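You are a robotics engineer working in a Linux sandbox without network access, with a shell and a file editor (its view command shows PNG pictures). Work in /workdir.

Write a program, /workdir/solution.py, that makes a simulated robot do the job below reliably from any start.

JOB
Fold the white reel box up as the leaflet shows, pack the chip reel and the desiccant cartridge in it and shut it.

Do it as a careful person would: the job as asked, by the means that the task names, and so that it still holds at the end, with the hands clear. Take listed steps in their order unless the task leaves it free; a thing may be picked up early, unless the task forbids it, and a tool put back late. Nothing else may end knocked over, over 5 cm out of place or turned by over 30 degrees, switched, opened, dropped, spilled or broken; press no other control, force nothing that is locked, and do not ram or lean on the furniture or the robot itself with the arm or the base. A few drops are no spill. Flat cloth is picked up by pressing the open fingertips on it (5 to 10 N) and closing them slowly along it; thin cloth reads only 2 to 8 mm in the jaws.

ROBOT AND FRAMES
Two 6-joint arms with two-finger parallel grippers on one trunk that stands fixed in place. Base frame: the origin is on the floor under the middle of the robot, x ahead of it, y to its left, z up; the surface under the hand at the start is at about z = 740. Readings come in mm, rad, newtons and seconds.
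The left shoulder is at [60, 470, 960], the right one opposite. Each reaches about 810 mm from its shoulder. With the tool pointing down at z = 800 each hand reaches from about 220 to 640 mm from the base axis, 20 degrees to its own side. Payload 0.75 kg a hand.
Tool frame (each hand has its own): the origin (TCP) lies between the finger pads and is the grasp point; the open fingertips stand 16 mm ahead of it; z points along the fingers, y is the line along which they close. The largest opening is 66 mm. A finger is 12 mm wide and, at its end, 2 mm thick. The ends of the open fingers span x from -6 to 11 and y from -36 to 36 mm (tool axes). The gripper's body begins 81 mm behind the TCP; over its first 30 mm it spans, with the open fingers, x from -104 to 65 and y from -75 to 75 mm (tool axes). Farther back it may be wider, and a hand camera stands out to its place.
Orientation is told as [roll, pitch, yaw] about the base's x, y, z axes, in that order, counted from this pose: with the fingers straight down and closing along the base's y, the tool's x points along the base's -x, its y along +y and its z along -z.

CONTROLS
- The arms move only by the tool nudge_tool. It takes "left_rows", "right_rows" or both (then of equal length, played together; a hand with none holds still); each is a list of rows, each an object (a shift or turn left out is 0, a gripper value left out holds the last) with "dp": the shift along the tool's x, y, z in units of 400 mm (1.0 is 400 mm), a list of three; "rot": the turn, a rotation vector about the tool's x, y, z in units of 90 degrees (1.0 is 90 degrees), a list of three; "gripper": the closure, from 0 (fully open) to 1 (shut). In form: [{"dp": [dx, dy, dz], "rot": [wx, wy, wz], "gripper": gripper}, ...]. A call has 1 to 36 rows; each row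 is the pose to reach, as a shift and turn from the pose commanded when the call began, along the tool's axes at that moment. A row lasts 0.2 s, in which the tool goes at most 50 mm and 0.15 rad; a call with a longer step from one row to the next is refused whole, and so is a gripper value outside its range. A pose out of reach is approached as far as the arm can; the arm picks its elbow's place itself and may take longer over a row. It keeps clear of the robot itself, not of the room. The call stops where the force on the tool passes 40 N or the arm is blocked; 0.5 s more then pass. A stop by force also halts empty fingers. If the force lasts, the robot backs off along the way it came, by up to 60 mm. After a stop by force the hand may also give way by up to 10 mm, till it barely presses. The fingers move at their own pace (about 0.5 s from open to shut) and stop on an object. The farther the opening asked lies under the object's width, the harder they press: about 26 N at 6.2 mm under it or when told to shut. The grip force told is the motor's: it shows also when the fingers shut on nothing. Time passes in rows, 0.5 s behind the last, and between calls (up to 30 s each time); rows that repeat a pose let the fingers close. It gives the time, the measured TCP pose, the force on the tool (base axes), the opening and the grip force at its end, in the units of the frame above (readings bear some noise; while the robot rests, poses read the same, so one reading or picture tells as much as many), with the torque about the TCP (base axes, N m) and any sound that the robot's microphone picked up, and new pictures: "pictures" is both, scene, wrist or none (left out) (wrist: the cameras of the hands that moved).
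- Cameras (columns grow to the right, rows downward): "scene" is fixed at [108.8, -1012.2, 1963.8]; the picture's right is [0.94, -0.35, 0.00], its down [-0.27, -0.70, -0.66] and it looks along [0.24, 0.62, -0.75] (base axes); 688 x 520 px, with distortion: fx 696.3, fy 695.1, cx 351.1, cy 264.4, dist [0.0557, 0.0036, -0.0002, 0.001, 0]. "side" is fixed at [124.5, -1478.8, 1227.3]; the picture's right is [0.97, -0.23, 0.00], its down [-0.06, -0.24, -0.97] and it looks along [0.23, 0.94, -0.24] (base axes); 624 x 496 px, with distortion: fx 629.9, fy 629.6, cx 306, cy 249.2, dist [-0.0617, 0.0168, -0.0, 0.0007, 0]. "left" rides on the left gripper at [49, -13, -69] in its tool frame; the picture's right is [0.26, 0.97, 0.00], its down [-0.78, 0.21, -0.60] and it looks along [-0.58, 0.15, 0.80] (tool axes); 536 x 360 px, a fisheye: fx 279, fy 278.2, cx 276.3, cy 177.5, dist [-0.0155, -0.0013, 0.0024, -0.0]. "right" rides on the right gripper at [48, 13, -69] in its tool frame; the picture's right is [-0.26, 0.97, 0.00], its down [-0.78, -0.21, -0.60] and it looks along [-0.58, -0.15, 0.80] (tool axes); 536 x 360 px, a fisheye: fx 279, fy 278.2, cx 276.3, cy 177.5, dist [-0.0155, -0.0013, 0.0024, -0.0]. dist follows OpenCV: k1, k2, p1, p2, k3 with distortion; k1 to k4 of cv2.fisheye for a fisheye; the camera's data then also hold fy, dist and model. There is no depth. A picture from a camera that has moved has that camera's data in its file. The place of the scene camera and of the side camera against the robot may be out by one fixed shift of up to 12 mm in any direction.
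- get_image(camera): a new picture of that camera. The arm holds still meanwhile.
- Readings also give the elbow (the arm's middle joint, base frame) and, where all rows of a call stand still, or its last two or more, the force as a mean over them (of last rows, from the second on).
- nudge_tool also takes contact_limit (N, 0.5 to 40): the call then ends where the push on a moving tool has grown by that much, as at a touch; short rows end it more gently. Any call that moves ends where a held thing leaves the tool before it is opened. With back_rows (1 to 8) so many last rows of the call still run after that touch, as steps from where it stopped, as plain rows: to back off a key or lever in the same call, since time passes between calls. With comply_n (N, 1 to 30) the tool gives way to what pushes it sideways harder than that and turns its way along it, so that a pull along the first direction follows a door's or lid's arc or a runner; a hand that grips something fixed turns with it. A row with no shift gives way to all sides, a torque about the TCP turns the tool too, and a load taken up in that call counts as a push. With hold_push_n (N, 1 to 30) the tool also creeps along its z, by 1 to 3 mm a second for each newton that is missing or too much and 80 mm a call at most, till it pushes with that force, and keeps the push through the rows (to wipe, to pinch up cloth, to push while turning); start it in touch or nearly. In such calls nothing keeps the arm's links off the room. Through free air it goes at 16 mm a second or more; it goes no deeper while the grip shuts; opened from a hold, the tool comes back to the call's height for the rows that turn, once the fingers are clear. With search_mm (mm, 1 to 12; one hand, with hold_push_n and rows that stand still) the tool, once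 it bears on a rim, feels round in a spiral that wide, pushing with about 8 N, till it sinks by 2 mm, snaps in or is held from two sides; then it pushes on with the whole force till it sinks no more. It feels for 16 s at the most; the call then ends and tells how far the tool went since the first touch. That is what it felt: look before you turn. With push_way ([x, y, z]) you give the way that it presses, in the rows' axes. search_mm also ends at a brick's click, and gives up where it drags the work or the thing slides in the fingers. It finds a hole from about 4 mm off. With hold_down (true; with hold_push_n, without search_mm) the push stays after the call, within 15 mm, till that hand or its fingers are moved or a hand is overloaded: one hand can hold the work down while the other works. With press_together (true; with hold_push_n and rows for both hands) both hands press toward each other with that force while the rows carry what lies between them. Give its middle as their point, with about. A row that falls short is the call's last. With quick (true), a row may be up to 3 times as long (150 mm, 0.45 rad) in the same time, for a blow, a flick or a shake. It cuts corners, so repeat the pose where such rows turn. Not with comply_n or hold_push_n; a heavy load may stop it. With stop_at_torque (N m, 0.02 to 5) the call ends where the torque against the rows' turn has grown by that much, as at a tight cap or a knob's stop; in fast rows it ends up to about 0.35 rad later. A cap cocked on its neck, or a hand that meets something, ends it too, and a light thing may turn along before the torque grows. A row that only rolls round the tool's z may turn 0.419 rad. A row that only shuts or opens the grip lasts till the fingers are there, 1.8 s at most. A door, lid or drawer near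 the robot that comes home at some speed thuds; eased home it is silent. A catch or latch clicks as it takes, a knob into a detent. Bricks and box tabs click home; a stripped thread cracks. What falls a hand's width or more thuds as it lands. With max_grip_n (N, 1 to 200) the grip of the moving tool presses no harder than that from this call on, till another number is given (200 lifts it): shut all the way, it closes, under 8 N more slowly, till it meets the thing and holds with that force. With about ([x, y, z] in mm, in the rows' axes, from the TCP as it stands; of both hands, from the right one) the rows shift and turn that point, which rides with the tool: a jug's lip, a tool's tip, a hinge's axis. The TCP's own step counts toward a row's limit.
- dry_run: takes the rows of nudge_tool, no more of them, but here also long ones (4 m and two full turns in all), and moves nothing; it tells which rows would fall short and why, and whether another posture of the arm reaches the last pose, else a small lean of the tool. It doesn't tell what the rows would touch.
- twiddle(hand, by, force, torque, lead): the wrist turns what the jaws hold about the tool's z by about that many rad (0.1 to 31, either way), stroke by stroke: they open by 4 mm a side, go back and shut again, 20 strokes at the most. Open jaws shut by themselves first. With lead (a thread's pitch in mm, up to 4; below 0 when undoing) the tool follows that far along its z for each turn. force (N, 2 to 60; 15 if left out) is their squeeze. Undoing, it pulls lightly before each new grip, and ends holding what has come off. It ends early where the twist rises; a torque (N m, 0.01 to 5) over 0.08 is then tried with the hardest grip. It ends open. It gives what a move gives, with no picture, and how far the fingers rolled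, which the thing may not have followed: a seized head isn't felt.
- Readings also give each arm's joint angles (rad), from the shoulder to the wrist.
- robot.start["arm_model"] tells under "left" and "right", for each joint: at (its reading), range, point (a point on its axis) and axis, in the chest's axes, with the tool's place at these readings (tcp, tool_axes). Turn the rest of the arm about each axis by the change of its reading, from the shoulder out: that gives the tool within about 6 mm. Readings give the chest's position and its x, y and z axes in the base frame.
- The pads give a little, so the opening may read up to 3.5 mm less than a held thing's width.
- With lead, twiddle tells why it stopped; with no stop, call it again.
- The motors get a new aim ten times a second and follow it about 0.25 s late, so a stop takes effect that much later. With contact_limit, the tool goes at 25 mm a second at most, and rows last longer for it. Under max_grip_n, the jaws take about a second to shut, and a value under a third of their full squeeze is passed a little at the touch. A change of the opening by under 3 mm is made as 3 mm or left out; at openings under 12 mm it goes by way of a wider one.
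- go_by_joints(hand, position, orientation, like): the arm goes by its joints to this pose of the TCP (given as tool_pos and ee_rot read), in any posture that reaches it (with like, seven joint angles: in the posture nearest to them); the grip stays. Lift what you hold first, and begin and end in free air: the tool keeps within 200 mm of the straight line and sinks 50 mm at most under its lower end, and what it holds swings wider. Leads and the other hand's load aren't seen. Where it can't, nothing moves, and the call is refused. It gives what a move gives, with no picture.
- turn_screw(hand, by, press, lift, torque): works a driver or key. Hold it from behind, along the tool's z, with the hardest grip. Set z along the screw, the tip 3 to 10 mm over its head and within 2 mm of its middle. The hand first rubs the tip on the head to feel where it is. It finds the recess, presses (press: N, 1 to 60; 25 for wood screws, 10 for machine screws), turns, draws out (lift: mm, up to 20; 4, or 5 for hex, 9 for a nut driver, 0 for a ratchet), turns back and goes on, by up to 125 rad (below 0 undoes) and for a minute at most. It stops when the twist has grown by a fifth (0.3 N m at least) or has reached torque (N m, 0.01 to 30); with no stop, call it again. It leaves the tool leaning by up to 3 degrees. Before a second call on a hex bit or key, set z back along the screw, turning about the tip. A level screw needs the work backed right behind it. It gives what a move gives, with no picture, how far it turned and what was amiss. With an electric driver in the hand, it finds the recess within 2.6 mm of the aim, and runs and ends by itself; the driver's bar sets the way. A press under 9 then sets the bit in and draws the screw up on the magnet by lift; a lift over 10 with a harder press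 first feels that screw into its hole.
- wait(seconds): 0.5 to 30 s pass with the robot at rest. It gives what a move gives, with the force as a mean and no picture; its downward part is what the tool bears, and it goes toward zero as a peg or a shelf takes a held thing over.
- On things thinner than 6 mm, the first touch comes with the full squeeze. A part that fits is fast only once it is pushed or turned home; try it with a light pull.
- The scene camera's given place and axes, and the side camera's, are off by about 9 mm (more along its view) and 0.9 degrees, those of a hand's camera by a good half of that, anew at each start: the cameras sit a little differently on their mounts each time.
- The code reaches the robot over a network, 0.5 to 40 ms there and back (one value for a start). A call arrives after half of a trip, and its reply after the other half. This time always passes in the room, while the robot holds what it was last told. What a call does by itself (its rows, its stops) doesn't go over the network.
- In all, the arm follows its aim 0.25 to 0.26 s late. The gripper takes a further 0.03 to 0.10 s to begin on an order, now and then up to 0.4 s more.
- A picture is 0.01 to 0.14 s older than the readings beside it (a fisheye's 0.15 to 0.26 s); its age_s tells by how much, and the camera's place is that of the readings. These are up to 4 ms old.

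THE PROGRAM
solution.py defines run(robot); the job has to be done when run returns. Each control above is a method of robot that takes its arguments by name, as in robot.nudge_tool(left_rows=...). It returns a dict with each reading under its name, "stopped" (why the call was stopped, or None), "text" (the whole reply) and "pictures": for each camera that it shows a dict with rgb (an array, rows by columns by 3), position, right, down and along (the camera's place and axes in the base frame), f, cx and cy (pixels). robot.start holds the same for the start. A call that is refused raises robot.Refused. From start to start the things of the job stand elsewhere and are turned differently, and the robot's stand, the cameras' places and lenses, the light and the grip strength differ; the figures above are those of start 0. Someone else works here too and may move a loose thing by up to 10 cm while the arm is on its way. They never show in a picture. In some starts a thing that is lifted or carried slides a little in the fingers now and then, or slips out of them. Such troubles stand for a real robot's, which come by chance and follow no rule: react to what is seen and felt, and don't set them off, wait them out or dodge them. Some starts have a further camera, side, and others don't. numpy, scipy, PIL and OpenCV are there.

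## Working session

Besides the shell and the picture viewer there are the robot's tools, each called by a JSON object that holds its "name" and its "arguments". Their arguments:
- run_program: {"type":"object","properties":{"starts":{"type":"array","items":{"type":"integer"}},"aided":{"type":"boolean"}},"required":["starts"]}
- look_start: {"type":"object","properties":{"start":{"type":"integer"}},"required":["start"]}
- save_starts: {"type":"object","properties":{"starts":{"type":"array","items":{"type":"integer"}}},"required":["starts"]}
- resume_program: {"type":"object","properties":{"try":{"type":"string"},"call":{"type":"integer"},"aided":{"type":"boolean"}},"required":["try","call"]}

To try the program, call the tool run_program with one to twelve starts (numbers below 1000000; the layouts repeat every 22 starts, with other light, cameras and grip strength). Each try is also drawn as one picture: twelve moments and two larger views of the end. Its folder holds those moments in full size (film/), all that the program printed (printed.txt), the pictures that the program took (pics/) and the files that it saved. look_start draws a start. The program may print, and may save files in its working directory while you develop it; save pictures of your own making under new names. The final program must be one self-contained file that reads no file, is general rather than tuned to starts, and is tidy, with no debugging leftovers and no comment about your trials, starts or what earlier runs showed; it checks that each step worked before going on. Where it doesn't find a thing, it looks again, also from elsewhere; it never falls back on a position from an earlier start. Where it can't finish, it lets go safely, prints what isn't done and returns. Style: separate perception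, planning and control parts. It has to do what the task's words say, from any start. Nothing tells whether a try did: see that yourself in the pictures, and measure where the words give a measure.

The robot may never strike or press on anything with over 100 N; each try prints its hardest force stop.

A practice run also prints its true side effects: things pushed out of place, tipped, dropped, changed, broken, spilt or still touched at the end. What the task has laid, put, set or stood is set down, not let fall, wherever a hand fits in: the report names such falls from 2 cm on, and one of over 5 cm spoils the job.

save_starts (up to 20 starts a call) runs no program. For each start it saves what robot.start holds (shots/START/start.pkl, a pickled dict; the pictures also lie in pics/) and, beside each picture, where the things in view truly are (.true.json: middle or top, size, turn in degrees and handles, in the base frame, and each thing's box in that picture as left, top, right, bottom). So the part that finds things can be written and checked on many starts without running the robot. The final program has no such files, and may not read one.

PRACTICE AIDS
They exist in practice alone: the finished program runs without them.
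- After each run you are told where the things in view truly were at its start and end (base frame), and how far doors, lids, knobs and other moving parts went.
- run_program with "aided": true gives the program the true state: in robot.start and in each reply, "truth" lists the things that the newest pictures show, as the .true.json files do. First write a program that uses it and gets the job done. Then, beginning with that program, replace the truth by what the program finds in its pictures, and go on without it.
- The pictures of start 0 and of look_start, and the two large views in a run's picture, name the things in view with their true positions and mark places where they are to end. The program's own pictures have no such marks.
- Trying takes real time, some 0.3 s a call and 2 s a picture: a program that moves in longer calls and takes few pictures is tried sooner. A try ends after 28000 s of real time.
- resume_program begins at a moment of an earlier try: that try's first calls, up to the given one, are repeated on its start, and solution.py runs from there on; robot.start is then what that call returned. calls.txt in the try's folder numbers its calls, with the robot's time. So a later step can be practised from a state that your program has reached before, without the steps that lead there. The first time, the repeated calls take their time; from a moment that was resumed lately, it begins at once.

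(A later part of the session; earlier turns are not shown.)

```bash
cd /workdir && wc -l src/*.py dev/*.py dev/mk && cat src/a_geom.py
```

```text
   323 src/a_geom.py
   403 src/b_vision.py
   101 src/c_find.py
   214 src/e_plan.py
   325 src/e_plan2.py
   357 src/e_plan3.py
   191 src/f_control.py
   461 src/g_job.py
    12 dev/an10.py
     5 dev/an11.py
     8 dev/an12.py
     8 dev/an13.py
    22 dev/an3.py
    17 dev/an4.py
    12 dev/an5.py
    14 dev/an6.py
    53 dev/an7.py
    35 dev/an8.py
    29 dev/an9.py
    71 dev/base.py
    20 dev/col.py
    18 dev/d1.py
    18 dev/e1.py
    21 dev/e10.py
    21 dev/e11.py
    29 dev/e12.py
    21 dev/e13.py
    19 dev/e14.py
    31 dev/e15.py
    23 dev/e16.py
    27 dev/e2.py
    18 dev/e3.py
    35 dev/e4.py
    35 dev/e5.py
    36 dev/e6.py
    27 dev/e7.py
    24 dev/e8.py
    16 dev/e9.py
    14 dev/ears.py
    11 dev/f1.py
    14 dev/f2.py
    37 dev/fake.py
    11 dev/feas.py
     8 dev/first.py
    26 dev/geo1.py
    35 dev/grid.py
    46 dev/hook.py
     7 dev/lay.py
    22 dev/lib.py
    68 dev/model.py
   137 dev/mot.py
    32 dev/p0.py
    20 dev/pre.py
    10 dev/sheet.py
    62 dev/shim.py
    16 dev/shut.py
    30 dev/sides.py
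    13 dev/steps.py
    12 dev/t.py
    11 dev/t1.py
    12 dev/tv.py
    76 dev/vis0.py
    31 dev/w1.py
    18 dev/w2.py
    22 dev/w3.py
    33 dev/w4.py
    29 dev/w5.py
    19 dev/w6.py
    25 dev/w7.py
    18 dev/x1.py
    14 dev/x2.py
     7 dev/mk
  4046 total
"""Fold the reel box, pack the chip reel and the desiccant cartridge, and shut it.

Lengths are in mm and forces in N; angles are in rad, except hinge angles and hand attitudes (degrees).
The box frame has its origin on the table under the middle of the base, u across the box and v toward the lid.
"""
import copy
import re
from contextlib import suppress
from dataclasses import dataclass, field, replace
from functools import partial
from itertools import islice, product

import cv2
import numpy as np
from scipy.spatial.transform import Rotation

# ======================================================================================================
# Geometry
# ======================================================================================================

TABLE = 740.
EX, EY, EZ = np.eye(3)
HAND_DOWN = np.diag([-1., 1., -1.])


class Failure(Exception):
    """A step could not be done."""


class Unreachable(Failure):
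    """A pose is out of reach or too near to something."""


def vec(*values):
    return np.array(values, float)


def unit(v):
    v = np.asarray(v, float)
    return v / (np.linalg.norm(v, axis=-1, keepdims=True) + 1e-12)


def rot(v):
    return cv2.Rodrigues(np.asarray(v, float))[0]


def rotvec(R):
    return Rotation.from_matrix(R).as_rotvec()


def turn(axis, degrees):
    return rot(np.asarray(axis, float) * np.radians(degrees))


def polar(radius, degrees):
    return radius * np.cos(np.radians(degrees)), radius * np.sin(np.radians(degrees))


def wrap(angle):
    return (angle + np.pi) % (2 * np.pi) - np.pi


def twist(axis, point):
    """Angular and linear velocity of a unit turn about an axis through a point."""
    return np.r_[axis, np.cross(point, axis)]


def slide(axis):
    return np.r_[0., 0., 0., axis]


def hand_axes(along, closing):
    """Tool axes with the fingers pointing along one direction and closing as nearly as may be along another."""
    z = unit(along)
    y = unit(closing - z * (z @ closing))
    return np.stack([np.cross(y, z), y, z], 1)


def inside(outline, points):
    a = np.asarray(outline, float)
    b = np.roll(a, -1, 0)
    x, y = points[..., 0, None], points[..., 1, None]
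    crossing = a[:, 0] + (y - a[:, 1]) * (b[:, 0] - a[:, 0]) / (b[:, 1] - a[:, 1] + 1e-9)
    return (((a[:, 1] > y) != (b[:, 1] > y)) & (x < crossing)).sum(-1) % 2 == 1


# ======================================================================================================
# Models: the arms
# ======================================================================================================

HANDS = ('left', 'right')
SHOULDER = {'left': vec(60, 470, 960), 'right': vec(60, -470, 960)}
UPPER_ARM, FOREARM, WRIST, ELBOW_OFFSET = 305.94, 300., 199.75, 0.1974
LOWEST, HIGHEST = vec(-3, -1.5, .42, -3.04, .2, -3.04), vec(3, 1.21, 2.9, 3.04, 2.18, 3.04)
OPEN = 66.
TIP_X, TIP_Z, TIP_HALF_WIDTH = 3.5, 16., 5.2


def other(hand):
    return HANDS[hand == 'left']


def fingertip(finger=0, gap=OPEN, corner=0):
    """The end of a finger (-1 or 1 along the tool's y; 0 for shut jaws) in tool axes."""
    return vec(TIP_X + corner * TIP_HALF_WIDTH, finger * gap / 2, TIP_Z)


def _about(i, j, angle):
    R = np.zeros(np.shape(angle) + (3, 3))
    R[..., i, i] = R[..., j, j] = np.cos(angle)
    R[..., j, i], R[..., i, j], R[..., 3 - i - j, 3 - i - j] = np.sin(angle), -np.sin(angle), 1
    return R


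about_y, about_z = partial(_about, 2, 0), partial(_about, 0, 1)


class Posture:
    """Forward kinematics of one or many sets of joints: waist, shoulder, elbow, forearm roll, wrist pitch and roll."""

    def __init__(self, hand, q):
        q = np.moveaxis(q, -1, 0)
        self.waist = about_z(q[0])
        self.forearm = self.waist @ about_y(q[1] + q[2])
        self.rolled = self.forearm @ about_z(q[3])
        self.R = self.rolled @ about_y(q[4]) @ about_z(q[5])
        self.shoulder = SHOULDER[hand]
        self.elbow = self.shoulder + UPPER_ARM * (self.waist @ about_y(q[1] + ELBOW_OFFSET))[..., 2]
        self.wrist = self.elbow + FOREARM * self.forearm[..., 2]
        self.p = self.wrist + WRIST * self.R[..., 2]

    def joint_lines(self):
        """The axis of each joint, and a point on it."""
        return (np.array([EZ, self.waist[:, 1], self.waist[:, 1], self.forearm[:, 2], self.rolled[:, 1], self.R[:, 2]]),
                np.array([self.shoulder, self.shoulder, self.elbow, self.wrist, self.wrist, self.wrist]))

    def jacobian(self, point):
        """Velocity of a point of the hand for each joint."""
        axes, origins = self.joint_lines()
        return np.cross(axes, point - origins)


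def joint_margin(q):
    return np.minimum(q - LOWEST, HIGHEST - q).min(-1)


def inverse(hand, p, R):
    """Joint angles for poses of the TCP, and their margin to the limits (negative: out of reach)."""
    x, y, z = np.moveaxis(p - WRIST * R[..., 2] - SHOULDER[hand], -1, 0)
    cosine = (x * x + y * y + z * z - UPPER_ARM ** 2 - FOREARM ** 2) / (2 * UPPER_ARM * FOREARM)
    waist, bend = np.arctan2(y, x), np.arccos(np.clip(cosine, -1, 1))
    upper = np.arctan2(np.hypot(x, y), z) - np.arctan2(FOREARM * np.sin(bend), UPPER_ARM + FOREARM * np.cos(bend))
    M = np.swapaxes(about_z(waist) @ about_y(upper + bend), -1, -2) @ R
    q = np.stack([waist, upper - ELBOW_OFFSET, bend + ELBOW_OFFSET, np.arctan2(M[..., 1, 2], M[..., 0, 2]),
                  np.arccos(np.clip(M[..., 2, 2], -1, 1)), np.arctan2(M[..., 2, 1], -M[..., 2, 0])], -1)
    return q, joint_margin(q) - 3 * np.maximum(cosine - 1, 0)


class Kinematics:
    """An arm with its errors: six joint offsets, a shift of its foot and two tilts of it."""
    USUAL = vec(0, 0, 0, 0, 0, 0, 0, 0, 4.5, 0, 0)
    SPREAD = vec(.015, .02, .02, .035, .025, .035, 3, 3, 3, .005, .005)

    def __init__(self, hand, errors):
        self.hand, self.offsets = hand, errors[:6]
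        self.tilt = rot([errors[9], errors[10], 0])
        self.shift = SHOULDER[hand] - self.tilt @ SHOULDER[hand] + errors[6:9]

    def pose(self, q):
        posture = Posture(self.hand, q + self.offsets)
        return posture.p @ self.tilt.T + self.shift, self.tilt @ posture.R

    def joints(self, p, R):
        q, margin = inverse(self.hand, (p - self.shift) @ self.tilt, self.tilt.T @ R)
        return q - self.offsets, np.where(margin < -.2, margin, joint_margin(q - self.offsets))

    def twists(self, q):
        """How each error moves the hand."""
        posture = Posture(self.hand, q + self.offsets)
        return np.array([twist(a, o) for a, o in zip(*posture.joint_lines())]
                        + [slide(a) for a in np.eye(3)] + [twist(a, posture.shoulder) for a in (EX, EY)])


# ======================================================================================================
# Models: the box
# ======================================================================================================

CARD = 3.
INNER_FACE = 103.6
SIDE_U, EAR_V, WALL_V, WALL, LID_V, FLAP_V, WING_U = 106.5, 108.2, 111.6, 51.6, 162.5, 375.6, 102.


def _mirror(outline):
    return [(-u, v) for u, v in outline][::-1]


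def _symmetric(half):
    return half + _mirror(half)


_SIDE = [(SIDE_U, -EAR_V), (158.1, -EAR_V), (158.1, EAR_V), (SIDE_U, EAR_V)]
_BACK_EAR = [(109.5, EAR_V), (156.3, EAR_V), (156.3, 147.5), (146.3, 166.5), (109.5, 166.5)]
_FRONT_EAR = [(109.5, -169.5), (146.3, -169.5), (156.3, -150.5), (156.3, -EAR_V), (109.5, -EAR_V)]
_WING = [(WING_U, 167), (113, 171.5), (124, 181.5), (136, 197), (145.5, 215), (145.5, 352), (WING_U, 369)]
_INNER = [(43, -221), (45, -224), (73, -224), (75, -221), (102, -221), (104, -169.2)]

# name: parent, a point on the crease, direction away from the crease, outline; all on the flat blank
PANELS = {
    'base': (None, None, None, _symmetric([(SIDE_U, -WALL_V), (SIDE_U, WALL_V)])),
    'side+': ('base', (SIDE_U, 0), (1, 0), _SIDE),
    'side-': ('base', (-SIDE_U, 0), (-1, 0), _mirror(_SIDE)),
    'back ear+': ('side+', (0, EAR_V), (0, 1), _BACK_EAR),
    'back ear-': ('side-', (0, EAR_V), (0, 1), _mirror(_BACK_EAR)),
    'front ear+': ('side+', (0, -EAR_V), (0, -1), _FRONT_EAR),
    'front ear-': ('side-', (0, -EAR_V), (0, -1), _mirror(_FRONT_EAR)),
    'front': ('base', (0, -WALL_V), (0, -1), _symmetric([(108, -162.7), (108, -WALL_V)])),
    'top': ('front', (0, -162.7), (0, -1), _symmetric([(104.3, -169.2), (104.3, -162.7)])),
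    'inner': ('top', (0, -169.2), (0, -1), _symmetric(_INNER)),
    'back': ('base', (0, WALL_V), (0, 1), _symmetric([(108, WALL_V), (108, LID_V)])),
    'lid': ('back', (0, LID_V), (0, 1), _symmetric([(WING_U, LID_V), (WING_U, FLAP_V)])),
    'wing+': ('lid', (WING_U, 0), (1, 0), _WING),
    'wing-': ('lid', (-WING_U, 0), (-1, 0), _mirror(_WING)),
    'flap': ('lid', (0, FLAP_V), (0, 1), _symmetric([(99, FLAP_V), (86, 418.5)])),
}
NAMES = list(PANELS)
HINGES = NAMES[1:]


def _lineage(name):
    return [name] + _lineage(PANELS[name][0]) if name else []


CARRIES = np.array([[hinge in _lineage(name) for hinge in HINGES] for name in NAMES])


def sided(name, sign):
    return name + ('+' if sign > 0 else '-')


class Box:
    """The box at one place, with its hinges at given angles."""

    def __init__(self, x, y, yaw, angles=None):
        self.origin, self.yaw, self.R = vec(x, y, TABLE), yaw, about_z(yaw)
        self.angles = {name: 0. for name in HINGES} | (angles or {})
        self.frames, self.hinges = {'base': (self.R, self.origin)}, {}
        for name in HINGES:
            parent, point, out, _ = PANELS[name]
            R, t = self.frames[parent]
            axis, centre = vec(out[1], -out[0], 0), vec(*point, CARD / 2)
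            folded = R @ turn(axis, self.angles[name])
            self.frames[name] = (folded, t + (R - folded) @ centre)
            self.hinges[name] = (R @ axis, t + R @ centre)

    def folded(self, angles):
        return Box(*self.origin[:2], self.yaw, self.angles | angles)

    def placed(self, x, y, yaw):
        return Box(x, y, yaw, self.angles)

    @property
    def site(self):
        return vec(*self.origin[:2], self.yaw)

    def at(self, u, v, z=0., panel='base'):
        R, t = self.frames[panel]
        return t + R @ vec(u, v, z)

    def way(self, u, v, z=0.):
        return self.R @ vec(u, v, z)

    def local(self, points):
        return (points - self.origin) @ self.R

    def place(self, points, panels):
        """Where points of the flat blank are now."""
        R, t = (np.array([self.frames[name][i] for name in NAMES])[panels] for i in (0, 1))
        return np.einsum('nij,nj->ni', R, points) + t


# ======================================================================================================
# Models: the things to pack
# ======================================================================================================

REEL_RADIUS, REEL_WIDTH, REEL_HEIGHT, BITE = 89., 18., 835., 24.
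CARTRIDGE = vec(56, 36, 17) / 2


def ring(radius, first=0, last=330, count=12):
    return [polar(radius, degrees) for degrees in np.linspace(first, last, count)]


def placed(points, sites):
    """Points of a thing's own frame at one or many sites (x, y, yaw)."""
    return points @ np.swapaxes(about_z(sites[..., 2]), -1, -2) + (sites * vec(1, 1, 0))[..., None, :]


@dataclass
class Shape:
    """How a thing looks: its colour, points on it, points around it, and points whose hull is its outline."""
    tone: str
    core: list
    halo: list
    corners: list = None
    least: float = .5


def _on_leaflet(up, across):
    return 96 * up, 210 * across, 872 + 132 * up


SHAPES = {
    'reel': Shape('reel', [(x, 0, REEL_HEIGHT + z) for x, z in ring(76, -30, 210, 9) + ring(30, 0, 270, 4)],
                  [(x, 0, REEL_HEIGHT + z) for x, z in ring(115, -15, 195, 8)],
                  [(x, y, REEL_HEIGHT + z) for x, z in ring(REEL_RADIUS, 0, 354, 60) for y in (-REEL_WIDTH / 2, REEL_WIDTH / 2)]),
    'cartridge': Shape('card', [(x, y, TABLE + 13) for x, y in ring(12, 0, 288, 5)], [(x, y, TABLE + 8) for x, y in ring(56)],
                       [CARTRIDGE * corner + (TABLE + CARTRIDGE[2]) * EZ for corner in product((-1, 1), repeat=3)]),
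    'leaflet': Shape('card', [_on_leaflet(*at) for at in product((-.85, -.3, .3, .85), (-.88, -.3, .3, .88))],
                     [_on_leaflet(*at) for at in [*product((-.8, 0, .8), (-1.14, 1.14)), *product((1.16,), (-.7, 0, .7))]]
                     + [(-120, y, TABLE) for y in (-170, -60, 60, 170)], [_on_leaflet(*at) for at in product((-1, 1), repeat=2)]),
}
```

```bash
cd /workdir && cat src/b_vision.py src/c_find.py
```

```text
# ======================================================================================================
# Perception: cameras and pictures
# ======================================================================================================

class Camera:
    """A picture with the lens and the place of its camera."""

    def __init__(self, picture):
        u, _, vt = np.linalg.svd(np.array([picture['right'], picture['down'], picture['along']], float))
        self.p, self.R = vec(*picture['position']), u @ vt
        self.f, self.c = vec(picture['f'], picture.get('fy', picture['f'])), vec(picture['cx'], picture['cy'])
        self.dist, self.fisheye = vec(*picture.get('dist', [0] * 5)), picture.get('model') == 'fisheye'
        self.rgb = picture['rgb']

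    def moved(self, R, shift):
        camera = copy.copy(self)
        camera.p, camera.R = R @ self.p + shift, self.R @ R.T
        return camera

    def nudged(self, change, pivot):
        """The camera shifted by change[:3] and turned by change[3:] about a point."""
        R = rot(change[3:])
        return self.moved(R, pivot - R @ pivot + change[:3])

    def project(self, points):
        q = (points - self.p) @ self.R.T
        if self.fisheye:
            r = np.hypot(q[..., 0], q[..., 1]) + 1e-9
            theta = np.arctan2(r, q[..., 2])
            return q[..., :2] * (theta * np.polyval([*self.dist[3::-1], 1], theta ** 2) / r)[..., None] * self.f + self.c
        m = q[..., :2] / np.maximum(q[..., 2:], 1e-3)
        return self._distort(m) * self.f + self.c

    def _distort(self, m):
        k1, k2, p1, p2, k3 = self.dist
        x, y = m[..., 0], m[..., 1]
        r2 = np.minimum(x * x + y * y, 2.)
        gain = 1 + r2 * (k1 + r2 * (k2 + r2 * k3))
        return np.stack([x * gain + 2 * p1 * x * y + p2 * (r2 + 2 * x * x),
                         y * gain + p1 * (r2 + 2 * y * y) + 2 * p2 * x * y], -1)

    def sees(self, points, border=6):
        uv = self.project(points)
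        size = vec(*self.rgb.shape[1::-1])
        return (uv > border).all(-1) & (uv < size - 1 - border).all(-1) & ((points - self.p) @ self.R[2] > 20)

    def read(self, image, points):
        """The values of a map of this picture at points of the room; 0 for those out of view."""
        uv = self.project(points)
        return sample(image, uv) * ((uv > 0) & (uv < vec(*image.shape[::-1]) - 1)).all(-1)

    def gradient(self, points):
        """Pixels per mm along each base axis, shaped (points, 2, 3)."""
        uv = self.project(points)
        return np.stack([self.project(points + .05 * axis) - uv for axis in np.eye(3)], -1) / .05


def sample(image, uv):
    """Bilinear lookup of an image at any array of pixel positions."""
    flat = uv.reshape(-1, 2).astype(np.float32)
    grid = np.vstack([flat, np.zeros((1000 - len(flat) % 1000, 2), np.float32)]).reshape(-1, 1000, 2)
    values = cv2.remap(image, grid, None, cv2.INTER_LINEAR, borderMode=cv2.BORDER_REPLICATE)
    return values.reshape(-1, *image.shape[2:])[:len(flat)].reshape(*uv.shape[:-1], *image.shape[2:])


def blur(image, sigma):
    return cv2.GaussianBlur(image.astype(np.float32), (0, 0), sigma)


def peaks(response, positions):
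    """Position (finer than the steps) and height of the greatest value in each row."""
    i = np.arange(len(response))
    j = np.clip(response.argmax(1), 1, response.shape[1] - 2)
    before, best, after = response[i, j - 1], response[i, j], response[i, j + 1]
    shift = np.clip(.5 * (before - after) / np.minimum(before - 2 * best + after, -1e-6), -1, 1)
    return positions[j] + shift * (positions[1] - positions[0]), best


def image_normals(camera, points, tangents, outwards):
    """Pixel positions of points on an edge, and the edge's unit normals there, pointing outward."""
    uv = camera.project(points)
    along = camera.project(points + tangents) - uv
    normals = unit(np.c_[along[:, 1], -along[:, 0]])
    return uv, normals * np.sign(((camera.project(points + outwards) - uv) * normals).sum(1))[:, None]


def finger_outline(gap):
    """Points, tangents and outward directions of the fingers' outline as the hand's camera sees it."""
    near, far = fingertip(corner=1), fingertip(corner=-1)
    back, pad = vec(16.67, 17.62, -24), vec(-11.44, 2.4, -14)
    middle = (near + far + back + pad) / 4
    rows = [(a + (b - a) * t + vec(0, gap / 2, 0), unit(b - a), unit(a + (b - a) * t - middle))
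            for a, b, steps in ((far, near, np.linspace(.2, .8, 6)), (near, back, np.linspace(.06, 1, 10)),
                                (far, pad, np.linspace(.08, 1, 10))) for t in steps]
    rows = np.array(rows)
    return np.concatenate([rows, rows * vec(1, -1, 1)]).transpose(1, 0, 2)


def fit_mount(camera, gap):
    """Correct a hand camera (given in tool axes) by the fingers' outline; also gives the share that fits."""
    brightness = blur(camera.rgb.max(2), .6)
    points, tangents, outwards = finger_outline(gap)
    spread, change = vec(4, 4, 4, .006, .006, .006), np.zeros(6)
    for reach in (28, 14, 8, 4, 3):
        uv, normals = image_normals(camera.nudged(change, camera.p), points, tangents, outwards)
        steps = np.arange(-reach - 1, reach + 1.1, .5)
        profile = sample(brightness, uv[:, None] + normals[:, None] * steps[:, None])
        rise = (profile[:, 4:] - profile[:, :-4]) * (profile[:, :-4] < (70 if reach > 8 else 255))
        offsets, strength = peaks(rise, steps[2:-2])
        found = uv + normals * offsets[:, None]

        def misses(c):
            return ((found - camera.nudged(c, camera.p).project(points)) * normals).sum(1)

        for _ in range(3):
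            miss = misses(change)
            weight = 2 * (strength > 18) / (1 + (miss / max(reach / 3, 1)) ** 2)
            J = np.stack([(miss - misses(change + e)) / e.sum() for e in np.diag(spread / 100)], 1)
            change = change + np.linalg.solve(J.T @ (J * weight[:, None]) + np.diag(spread ** -2),
                                              J.T @ (weight * miss) - change / spread ** 2)
    return camera.nudged(change, camera.p), np.mean((abs(misses(change)) < 1) & (strength > 18))


class Tones:
    """What the pixels of a picture look like. In the maps card, mat and reel, 1 is yes, -1 no, and 0 too dark to tell."""

    def __init__(self, rgb):
        rgb = blur(rgb, .7)
        least, most = rgb.min(2), rgb.max(2)
        white = np.percentile(least, 97)
        self.pale = np.log(least + .07 * white)
        hue = np.log((rgb[..., 2] + 4) / (rgb[..., 1] + 4))
        deep_blue = np.clip((hue - .21) / .06, -1, 1) * np.clip((most - 25) / 15, 0, 1)
        dark = (most < .3 * np.percentile(most, 90)) & (deep_blue < .5)
        self.robot = cv2.dilate(cv2.morphologyEx(dark.astype(np.uint8), cv2.MORPH_OPEN, np.ones((7, 7))),
                                np.ones((7, 7))).astype(np.float32)
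        lit = ~dark * np.clip((most / np.percentile(most, 90) - .25) / .15, 0, 1).astype(np.float32)
        self.card = lit * np.clip(np.minimum(-.05 - hue, hue + .38) / .06, -1, 1)
        self.mat = lit * np.clip(np.minimum(hue + .05, .21 - hue) / .06, -1, 1)
        self.reel = np.where(deep_blue > 0, deep_blue, lit * deep_blue)


# ======================================================================================================
# Perception: the edges of the box
# ======================================================================================================

CUT, BEND, SCORE = range(3)


def _edge_table():
    """Rows of u, v, outward normal, panel and kind: cut edges, bends at creases, and dark lines on the card."""
    rows = []

    def add(a, b, name, kind, spacing):
        a, b = vec(*a), vec(*b)
        length = np.linalg.norm(b - a)
        if length < 6:
            return
        count, normal = int(length / spacing), vec(b[1] - a[1], a[0] - b[0]) / length
        kin = [PANELS[k][3] for k in NAMES if name == PANELS[k][0] or k == PANELS[name][0]]
        for point in a + np.outer((np.arange(count) + .5) / count, b - a):
            joined = kind == CUT and any(inside(outline, point + .5 * normal) for outline in kin)
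            rows.append((*point, *normal, NAMES.index(name), BEND if joined else kind))

    for name, (_, _, _, outline) in PANELS.items():
        for a, b in zip(outline, outline[1:] + outline[:1]):
            add(a, b, name, CUT, 5)
    scores = [((-100, WALL_V), (100, WALL_V), 'base'), ((-34, -WALL_V), (34, -WALL_V), 'base'),
              ((-96, LID_V), (96, LID_V), 'back'), ((-94, FLAP_V), (94, FLAP_V), 'lid')]
    for s in (1, -1):
        scores += [((s * SIDE_U, -100), (s * SIDE_U, 100), 'base'), ((s * 44, -105.7), (s * 74, -105.7), 'base'),
                   ((s * WING_U, 176), (s * WING_U, 362), 'lid')]
    for a, b, name in scores:
        add(a, b, name, SCORE, 6)
    return np.array(rows)


EDGE_TABLE = _edge_table()


def card_in_the_way(box, eye, points, own):
    """For each line of sight: whether another panel lies before the point, and whether one lies on it at all."""
    before, anywhere = np.zeros(len(points), bool), np.zeros(len(points), bool)
    for k, name in enumerate(NAMES):
        R, t = box.frames[name]
        start = (eye - t) @ R
        sight = (points - t) @ R - start
        share = (CARD * (start[2] > CARD / 2) - start[2]) / np.where(abs(sight[:, 2]) < 1e-6, 1e-6, sight[:, 2])
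        hit = (share > 0) & (own != k) & inside(PANELS[name][3], start[:2] + sight[:, :2] * share[:, None])
        anywhere |= hit
        before |= hit & ((1 - share) * np.linalg.norm(sight, axis=1) > 2)
    return before, anywhere


class Edges:
    """The edge points of the box that a camera can see."""

    def __init__(self, box, camera, panels=None):
        table = EDGE_TABLE if panels is None else EDGE_TABLE[np.isin(EDGE_TABLE[:, 4], panels)]
        panel, kind = table[:, 4].astype(int), table[:, 5].astype(int)
        inner = np.array([((camera.p - t) @ R)[2] > CARD / 2 for R, t in box.frames.values()])[panel]
        flat, normal = np.c_[table[:, :2], CARD * inner], np.c_[table[:, 2:4], np.zeros(len(table))]
        points = box.place(flat, panel)
        outwards = box.place(flat + normal, panel) - points
        tangents = box.place(flat + np.cross(EZ, normal), panel) - points
        sight = camera.p - points
        across = unit(np.cross(tangents, sight))
        squint = (across * outwards).sum(1)
        across *= np.sign(squint)[:, None]
        scale = camera.f[0] / np.linalg.norm(sight, axis=1)
        hidden = card_in_the_way(box, camera.p, points, panel)[0]
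        backed = card_in_the_way(box, camera.p, points + across * (2 + 2 / scale)[:, None], panel)[1]
        rim = CARD * scale * (unit(sight) * outwards).sum(1)
        bent = np.array([abs(box.angles[name]) > 12 for name in HINGES])
        by_bend = np.zeros(len(table), bool)
        for name in np.array(HINGES)[bent]:
            axis, centre = box.hinges[name]
            by_bend |= np.linalg.norm(np.cross(points - centre, axis), axis=1) < 9
        usable = np.where(kind == SCORE, inner & ~by_bend & (scale * abs(squint) > .45),
                          ~backed | (kind == CUT) & (rim > .8))
        keep = usable & ~hidden & camera.sees(points) & (abs(squint) > .12)
        self.flat, self.panel, self.kind, self.backed = flat[keep], panel[keep], kind[keep], backed[keep]
        self.points, self.tangents, self.outwards = points[keep], tangents[keep], outwards[keep]
        self.uv, self.normals = image_normals(camera, self.points, self.tangents, self.outwards)
        self.gradient = np.einsum('ni,nij->nj', self.normals, camera.gradient(self.points))

    def measure(self, camera, tones, reach):
        """Offsets in pixels to the edges in the picture, whether one was found, and whether the robot hides it."""
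        steps = np.arange(-reach - 1, reach + 1.1, .5)
        line = self.uv[:, None] + self.normals[:, None] * steps[:, None]
        profile = sample(tones.pale, line)
        response = profile[:, :-4] - profile[:, 4:]
        score = self.kind == SCORE
        response[score] = self._dark_lines(camera, tones, score, steps[2:-2]) if reach <= 7 else 0
        response[sample(tones.robot, line)[:, 2:-2] > .1] = 0
        offsets, strength = peaks(response, steps[2:-2])
        covered = sample(tones.robot, self.uv) > .1
        return offsets, (strength > .13) & ~covered, covered

    def _dark_lines(self, camera, tones, chosen, steps):
        points, tangents, outwards = self.points[chosen, None], self.tangents[chosen, None], self.outwards[chosen, None]
        across = steps / (self.gradient * self.outwards).sum(1)[chosen, None]

        def tone(*offsets):
            return np.mean([sample(tones.pale, camera.project(points + outwards * (across + o)[..., None] + tangents * t))
                            for o in offsets for t in (-2, 0, 2)], 0)

        left, right = tone(-5, -4), tone(4, 5)
        return 5 * ((left + right) / 2 - tone(-1, 0, 1)) * (abs(left - right) < .1)


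# ======================================================================================================
# Perception: one estimate of the arms' errors, the scene camera's error, and the state of the box
# ======================================================================================================

@dataclass
class Shot:
    """A picture; from a hand it has its camera in tool axes, and the joint readings."""
    source: str
    camera: Camera
    q: np.ndarray = None

    def __post_init__(self):
        self.tones = Tones(self.camera.rgb)


@dataclass
class Fit:
    """How well the model of the box lies on a picture."""
    panel: np.ndarray
    matched: np.ndarray

    def share(self, *names):
        chosen = np.isin(self.panel, [NAMES.index(name) for name in names or NAMES])
        return self.matched[chosen].sum() / (chosen.sum() + 2.)

    def count(self, *names):
        return int(self.matched[np.isin(self.panel, [NAMES.index(name) for name in names or NAMES])].sum())


class Estimate:
    """A Kalman filter whose measurements are the edges of the box in pictures."""
    ARM = {'left': slice(0, 11), 'right': slice(11, 22)}
    SCENE, PLACE, ANGLES, JITTER = slice(22, 28), slice(28, 31), slice(31, 45), slice(45, 51)
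    JITTER_SPREAD = vec(.6, .6, .8, .003, .003, .003)

    def __init__(self):
        self.x = np.r_[Kinematics.USUAL, Kinematics.USUAL, np.zeros(29)]
        self.P = np.diag(np.r_[Kinematics.SPREAD, Kinematics.SPREAD, 8, 8, 8, .012, .012, .012, 12, 12, .03,
                               np.full(len(HINGES), .1), self.JITTER_SPREAD] ** 2)

    def kinematics(self, hand, x=None):
        return Kinematics(hand, (self.x if x is None else x)[self.ARM[hand]])

    def box(self, x=None):
        x = self.x if x is None else x
        return Box(*x[self.PLACE], dict(zip(HINGES, x[self.ANGLES])))

    def _reset(self, index, value, spread):
        self.P[index, :] = self.P[:, index] = 0
        self.x[index], self.P[index, index] = value, spread ** 2

    def expect_place(self, x, y, yaw, spread, yaw_spread):
        for i, value, s in zip(range(51)[self.PLACE], (x, y, yaw), (spread, spread, yaw_spread)):
            self._reset(i, value, s)

    def loosen_place(self, spread, yaw_spread):
        self.P[self.PLACE, self.PLACE] += np.diag(vec(spread, spread, yaw_spread) ** 2)

    def expect_angle(self, name, value, spread):
        self._reset(self.ANGLES.start + HINGES.index(name), value, spread)

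    def loosen_angle(self, name, spread):
        i = self.ANGLES.start + HINGES.index(name)
        self.P[i, i] += spread ** 2

    def angle_spread(self, name):
        i = self.ANGLES.start + HINGES.index(name)
        return np.sqrt(self.P[i, i])

    def camera(self, shot, x=None):
        """The camera of a shot in the base frame, and the twists by which the state moves it."""
        x = self.x if x is None else x
        twists = np.zeros((51, 6))
        if shot.q is None:
            part, camera, pivot = self.SCENE, shot.camera, shot.camera.p
        else:
            arm = self.kinematics(shot.source, x)
            pivot, R = arm.pose(shot.q)
            part, camera = self.JITTER, shot.camera.moved(R, pivot)
            twists[self.ARM[shot.source]] = arm.twists(shot.q)
        twists[part] = [slide(a) for a in np.eye(3)] + [twist(a, pivot) for a in np.eye(3)]
        return camera.nudged(x[part], pivot), twists

    def _sensitivity(self, box, twists, points, panel, gradient):
        """Change of some pixel coordinates of points on the box with each entry of the state."""
        twists = -twists
        twists[self.PLACE] = slide(EX), slide(EY), twist(EZ, box.origin)
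        twists[self.ANGLES] = [np.radians(twist(*box.hinges[name])) for name in HINGES]
        J = np.c_[np.cross(points, gradient), gradient] @ twists.T
        J[:, self.ANGLES] *= CARRIES[panel]
        return J

    def _search(self, shot):
        """The likely state that puts the outline of the box best on the border between card and mat."""
        box, (camera, twists) = self.box(), self.camera(shot)
        edges = Edges(box, camera)
        chosen = np.flatnonzero((edges.kind != SCORE) & ~edges.backed)[::2]
        if len(chosen) < 10:
            return self.x, 0.
        points, uv, normals = edges.points[chosen], edges.uv[chosen], edges.normals[chosen]
        gradient = camera.gradient(points)
        J = np.stack([self._sensitivity(box, twists, points, edges.panel[chosen], gradient[:, i]) for i in (0, 1)], 1)
        root = np.linalg.cholesky(self.P + 1e-12 * np.eye(51))
        _, gains, modes = np.linalg.svd(J.reshape(-1, 51) @ root, full_matrices=False)
        doubt = gains[0] / np.sqrt(len(chosen))
        if doubt < 2.5:
            return self.x, doubt
        modes = root @ modes[:8].T
        motion, rng = J @ modes, np.random.default_rng(0)
        mean, spread = np.zeros(8), 1.3 * np.eye(8)
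        for width in np.geomspace(max(doubt / 3, 2), 1.5, 5):
            trials = mean + rng.standard_normal((1500, 8)) @ spread
            moved = uv + np.einsum('nik,tk->tni', motion, trials)
            card, step = blur(shot.tones.card, width), normals * 1.5 * width
            merit = (sample(card, moved - step) - sample(card, moved + step)).sum(1) - (trials ** 2).sum(1)
            best = trials[np.argsort(-merit)[:40]]
            mean, spread = best[:10].mean(0), 1.2 * np.linalg.cholesky(np.cov(best.T) + 1e-5 * np.eye(8)).T
        return self.x + modes @ mean, doubt

    def fit(self, shot):
        """The state and covariance that a shot gives, and how well they fit it."""
        self.x[self.JITTER] = self.P[self.JITTER, :] = self.P[:, self.JITTER] = 0
        self.P[self.JITTER, self.JITTER] = np.diag(self.JITTER_SPREAD ** 2)
        x, doubt = self._search(shot)
        prior = np.linalg.inv(self.P)
        for reach in (12, 8, 6, 4, 3, 3) if doubt > 2.5 and shot.q is not None else (6, 4, 3, 3):
            box, (camera, twists) = self.box(x), self.camera(shot, x)
            edges = Edges(box, camera)
            offsets, found, covered = edges.measure(camera, shot.tones, reach)
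            J = self._sensitivity(box, twists, edges.points, edges.panel, edges.gradient)
            sharpness = np.linalg.norm(edges.gradient, axis=1) * vec(.4, 1.5, .7)[edges.kind]
            trust = found / (1.5 + 4 * sharpness ** 2)
            tolerance = max(reach / 5, .7) + sharpness
            step = np.zeros(51)
            for _ in range(6):
                weight = trust / (1 + ((offsets - J @ step) / tolerance) ** 2) ** 2
                information = J.T @ (J * weight[:, None]) + prior
                step = np.linalg.solve(information, J.T @ (weight * offsets) - prior @ (x - self.x))
            x = x + step
        matched = found & (abs(offsets - J @ step) < 1.2 + sharpness)
        counted = ~covered & (edges.kind != SCORE)
        return x, np.linalg.inv(information), Fit(edges.panel[counted], matched[counted])

    def update(self, shot, share=.55, count=25):
        """Take a shot in if the model fits it."""
        x, P, fit = self.fit(shot)
        if fit.share() < share or fit.count() < count:
            return None
        self.x, self.P = x, (P + P.T) / 2
        return fit



# ======================================================================================================
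# Perception: finding things in views (pairs of a camera in the base frame and the tones of its picture)
# ======================================================================================================

def grid(*ranges):
    return np.stack(np.meshgrid(*(np.arange(low, high + step / 2, step) for low, high, step in ranges)), -1).reshape(-1, len(ranges))


def box_shape(box):
    """The box as it is folded now, at any site."""
    box = box.placed(0, 0, 0)
    corners = {name: np.array([box.at(*at, 0, name) for at in PANELS[name][3]]) for name in NAMES}
    hull = cv2.convexHull(np.vstack(list(corners.values()))[:, :2].astype(np.float32))[:, 0]
    halo = [(*(a + (b - a) * t + 24 * unit(b - a) @ [[0, -1], [1, 0]]), TABLE) for a, b in zip(hull, np.roll(hull, -1, 0))
            for t in np.arange(20, np.linalg.norm(b - a), 70) / np.linalg.norm(b - a)]
    core = [point + 22 * unit(points.mean(0) - point) for name, points in corners.items() if name != 'top'
            for point in points[np.linspace(0, len(points), 4, endpoint=False).astype(int)]]
    return Shape('card', core, halo)


def likely_sites(views, shape, sites, count=1):
    """The sites where a shape has its colour on it and not around it; best first, and apart from each other."""
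    merit = 0
    for camera, tones in views:
        tone = blur(getattr(tones, shape.tone), 1.5)
        core, halo = (camera.read(tone, placed(np.array(points), sites)).mean(1) for points in (shape.core, shape.halo))
        merit = merit + core - halo - abs(core + halo) / 2
    best = []
    for _ in range(count):
        best.append(sites[np.argmax(merit)])
        merit[(np.linalg.norm((sites - best[-1])[:, :2], axis=1) < 60) & (abs(wrap(sites[:, 2] - best[-1][2])) < .5)] = -np.inf
    return best


def silhouette(camera, shape, site, count=60):
    """Points of a shape's own frame that are on its outline in a view, and the outline's normals in the picture."""
    own = np.array(shape.corners)
    points = placed(own, site)
    sight = (points - camera.p) @ hand_axes(points.mean(0) - camera.p, camera.R[0])
    hull = cv2.convexHull((sight[:, :2] / sight[:, 2:]).astype(np.float32), returnPoints=False)[:, 0]
    loop = own[np.r_[hull, hull[0]]]
    gone = np.r_[0, np.cumsum(np.linalg.norm(np.diff(loop, axis=0), axis=1))]
    here, ahead = (np.stack([np.interp((np.arange(count) + lead) * gone[-1] / count, gone, axis) for axis in loop.T], 1) for lead in (.5, .6))
    at = placed(here, site)
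    return here, image_normals(camera, at, placed(ahead, site) - at, .1 * (at - points.mean(0)))[1]


def fit_site(views, shape, site, spread):
    """Lay a shape's outline on the views; gives the site, and how much of the outline shows in each view (-1 to 1)."""
    rng, prior, scatter = np.random.default_rng(0), site, np.diag(spread)
    for slack in np.geomspace(spread[0] / 2, .7, 7):
        trials = np.vstack([site, site + rng.standard_normal((400, 3)) @ scatter])
        steps = []
        for camera, tones in views:
            own, normals = silhouette(camera, shape, site)
            width = max(slack * camera.f[0] / np.linalg.norm(placed(own, site).mean(0) - camera.p), 1.)
            tone, uv = blur(getattr(tones, shape.tone), width * .7), camera.project(placed(own, trials))
            steps.append(((sample(tone, uv - 1.3 * width * normals) - sample(tone, uv + 1.3 * width * normals))
                          * camera.sees(placed(own, site), 3)).mean(1) / 2)
        best = trials[np.argsort((((trials - prior) / spread) ** 2).sum(1) / 200 - np.sum(steps, 0))[:25]]
        site, scatter = best[:8].mean(0), 1.4 * np.linalg.cholesky(np.cov(best.T) + np.diag(spread / 50) ** 2).T
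    return site, np.array(steps)[:, 0]


def find_thing(views, name):
    """Look for a thing all over the table."""
    sites, spread = {'reel': (grid((230, 790, 20), (-720, 720, 20), (0, 2.8, np.pi / 8)), vec(14, 14, .25)),
                     'cartridge': (grid((200, 790, 8), (-720, 720, 8), (0, 0, 1)), vec(10, 10, .9)),
                     'leaflet': (grid((560, 1040, 20), (-560, 560, 25), (-.9, .9, .15)), vec(20, 20, .12))}[name]
    fits = [fit_site(views, SHAPES[name], site, spread) for site in likely_sites(views, SHAPES[name], sites, 3)]
    return max(fits, key=lambda fit: fit[1].sum())


def find_table_edge(views):
    """The near border of the mat: its x at y = 0, and its slope."""
    lines, ys = grid((140, 420, 4), (-.2, .2, .01)), np.arange(-600, 601, 25.)
    points = np.stack(np.broadcast_arrays(lines[:, :1] + lines[:, 1:] * ys, ys, TABLE), -1)
    step = sum(camera.read(tones.mat, points + offset * EX).sum(1) * np.sign(offset) for camera, tones in views for offset in (-22, -7, 7, 22))
    return lines[np.argmax(step)]


def bare_mat(views, points):
    return sum(camera.read(tones.mat, points) for camera, tones in views) > .5


def locate_box(estimate, shots, views):
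    """Try the likeliest sites of the box on some shots and keep the one that fits best; tells whether any did."""
    sites = grid((250, 650, 25), (-475, 475, 25), (-np.pi, 3, np.pi / 18))
    best, most = None, 150
    for site in likely_sites(views, box_shape(estimate.box()), sites, 4):
        trial = copy.deepcopy(estimate)
        trial.expect_place(*site, 20, .08)
        fits = [trial.update(shot) for shot in sorted(shots, key=lambda shot: -len(Edges(trial.box(), trial.camera(shot)[0]).points))]
        matched = sum(fit.count() for fit in fits if fit)
        if matched > most:
            best, most = trial, matched
    if best:
        estimate.x, estimate.P = best.x, best.P
    return best is not None
```

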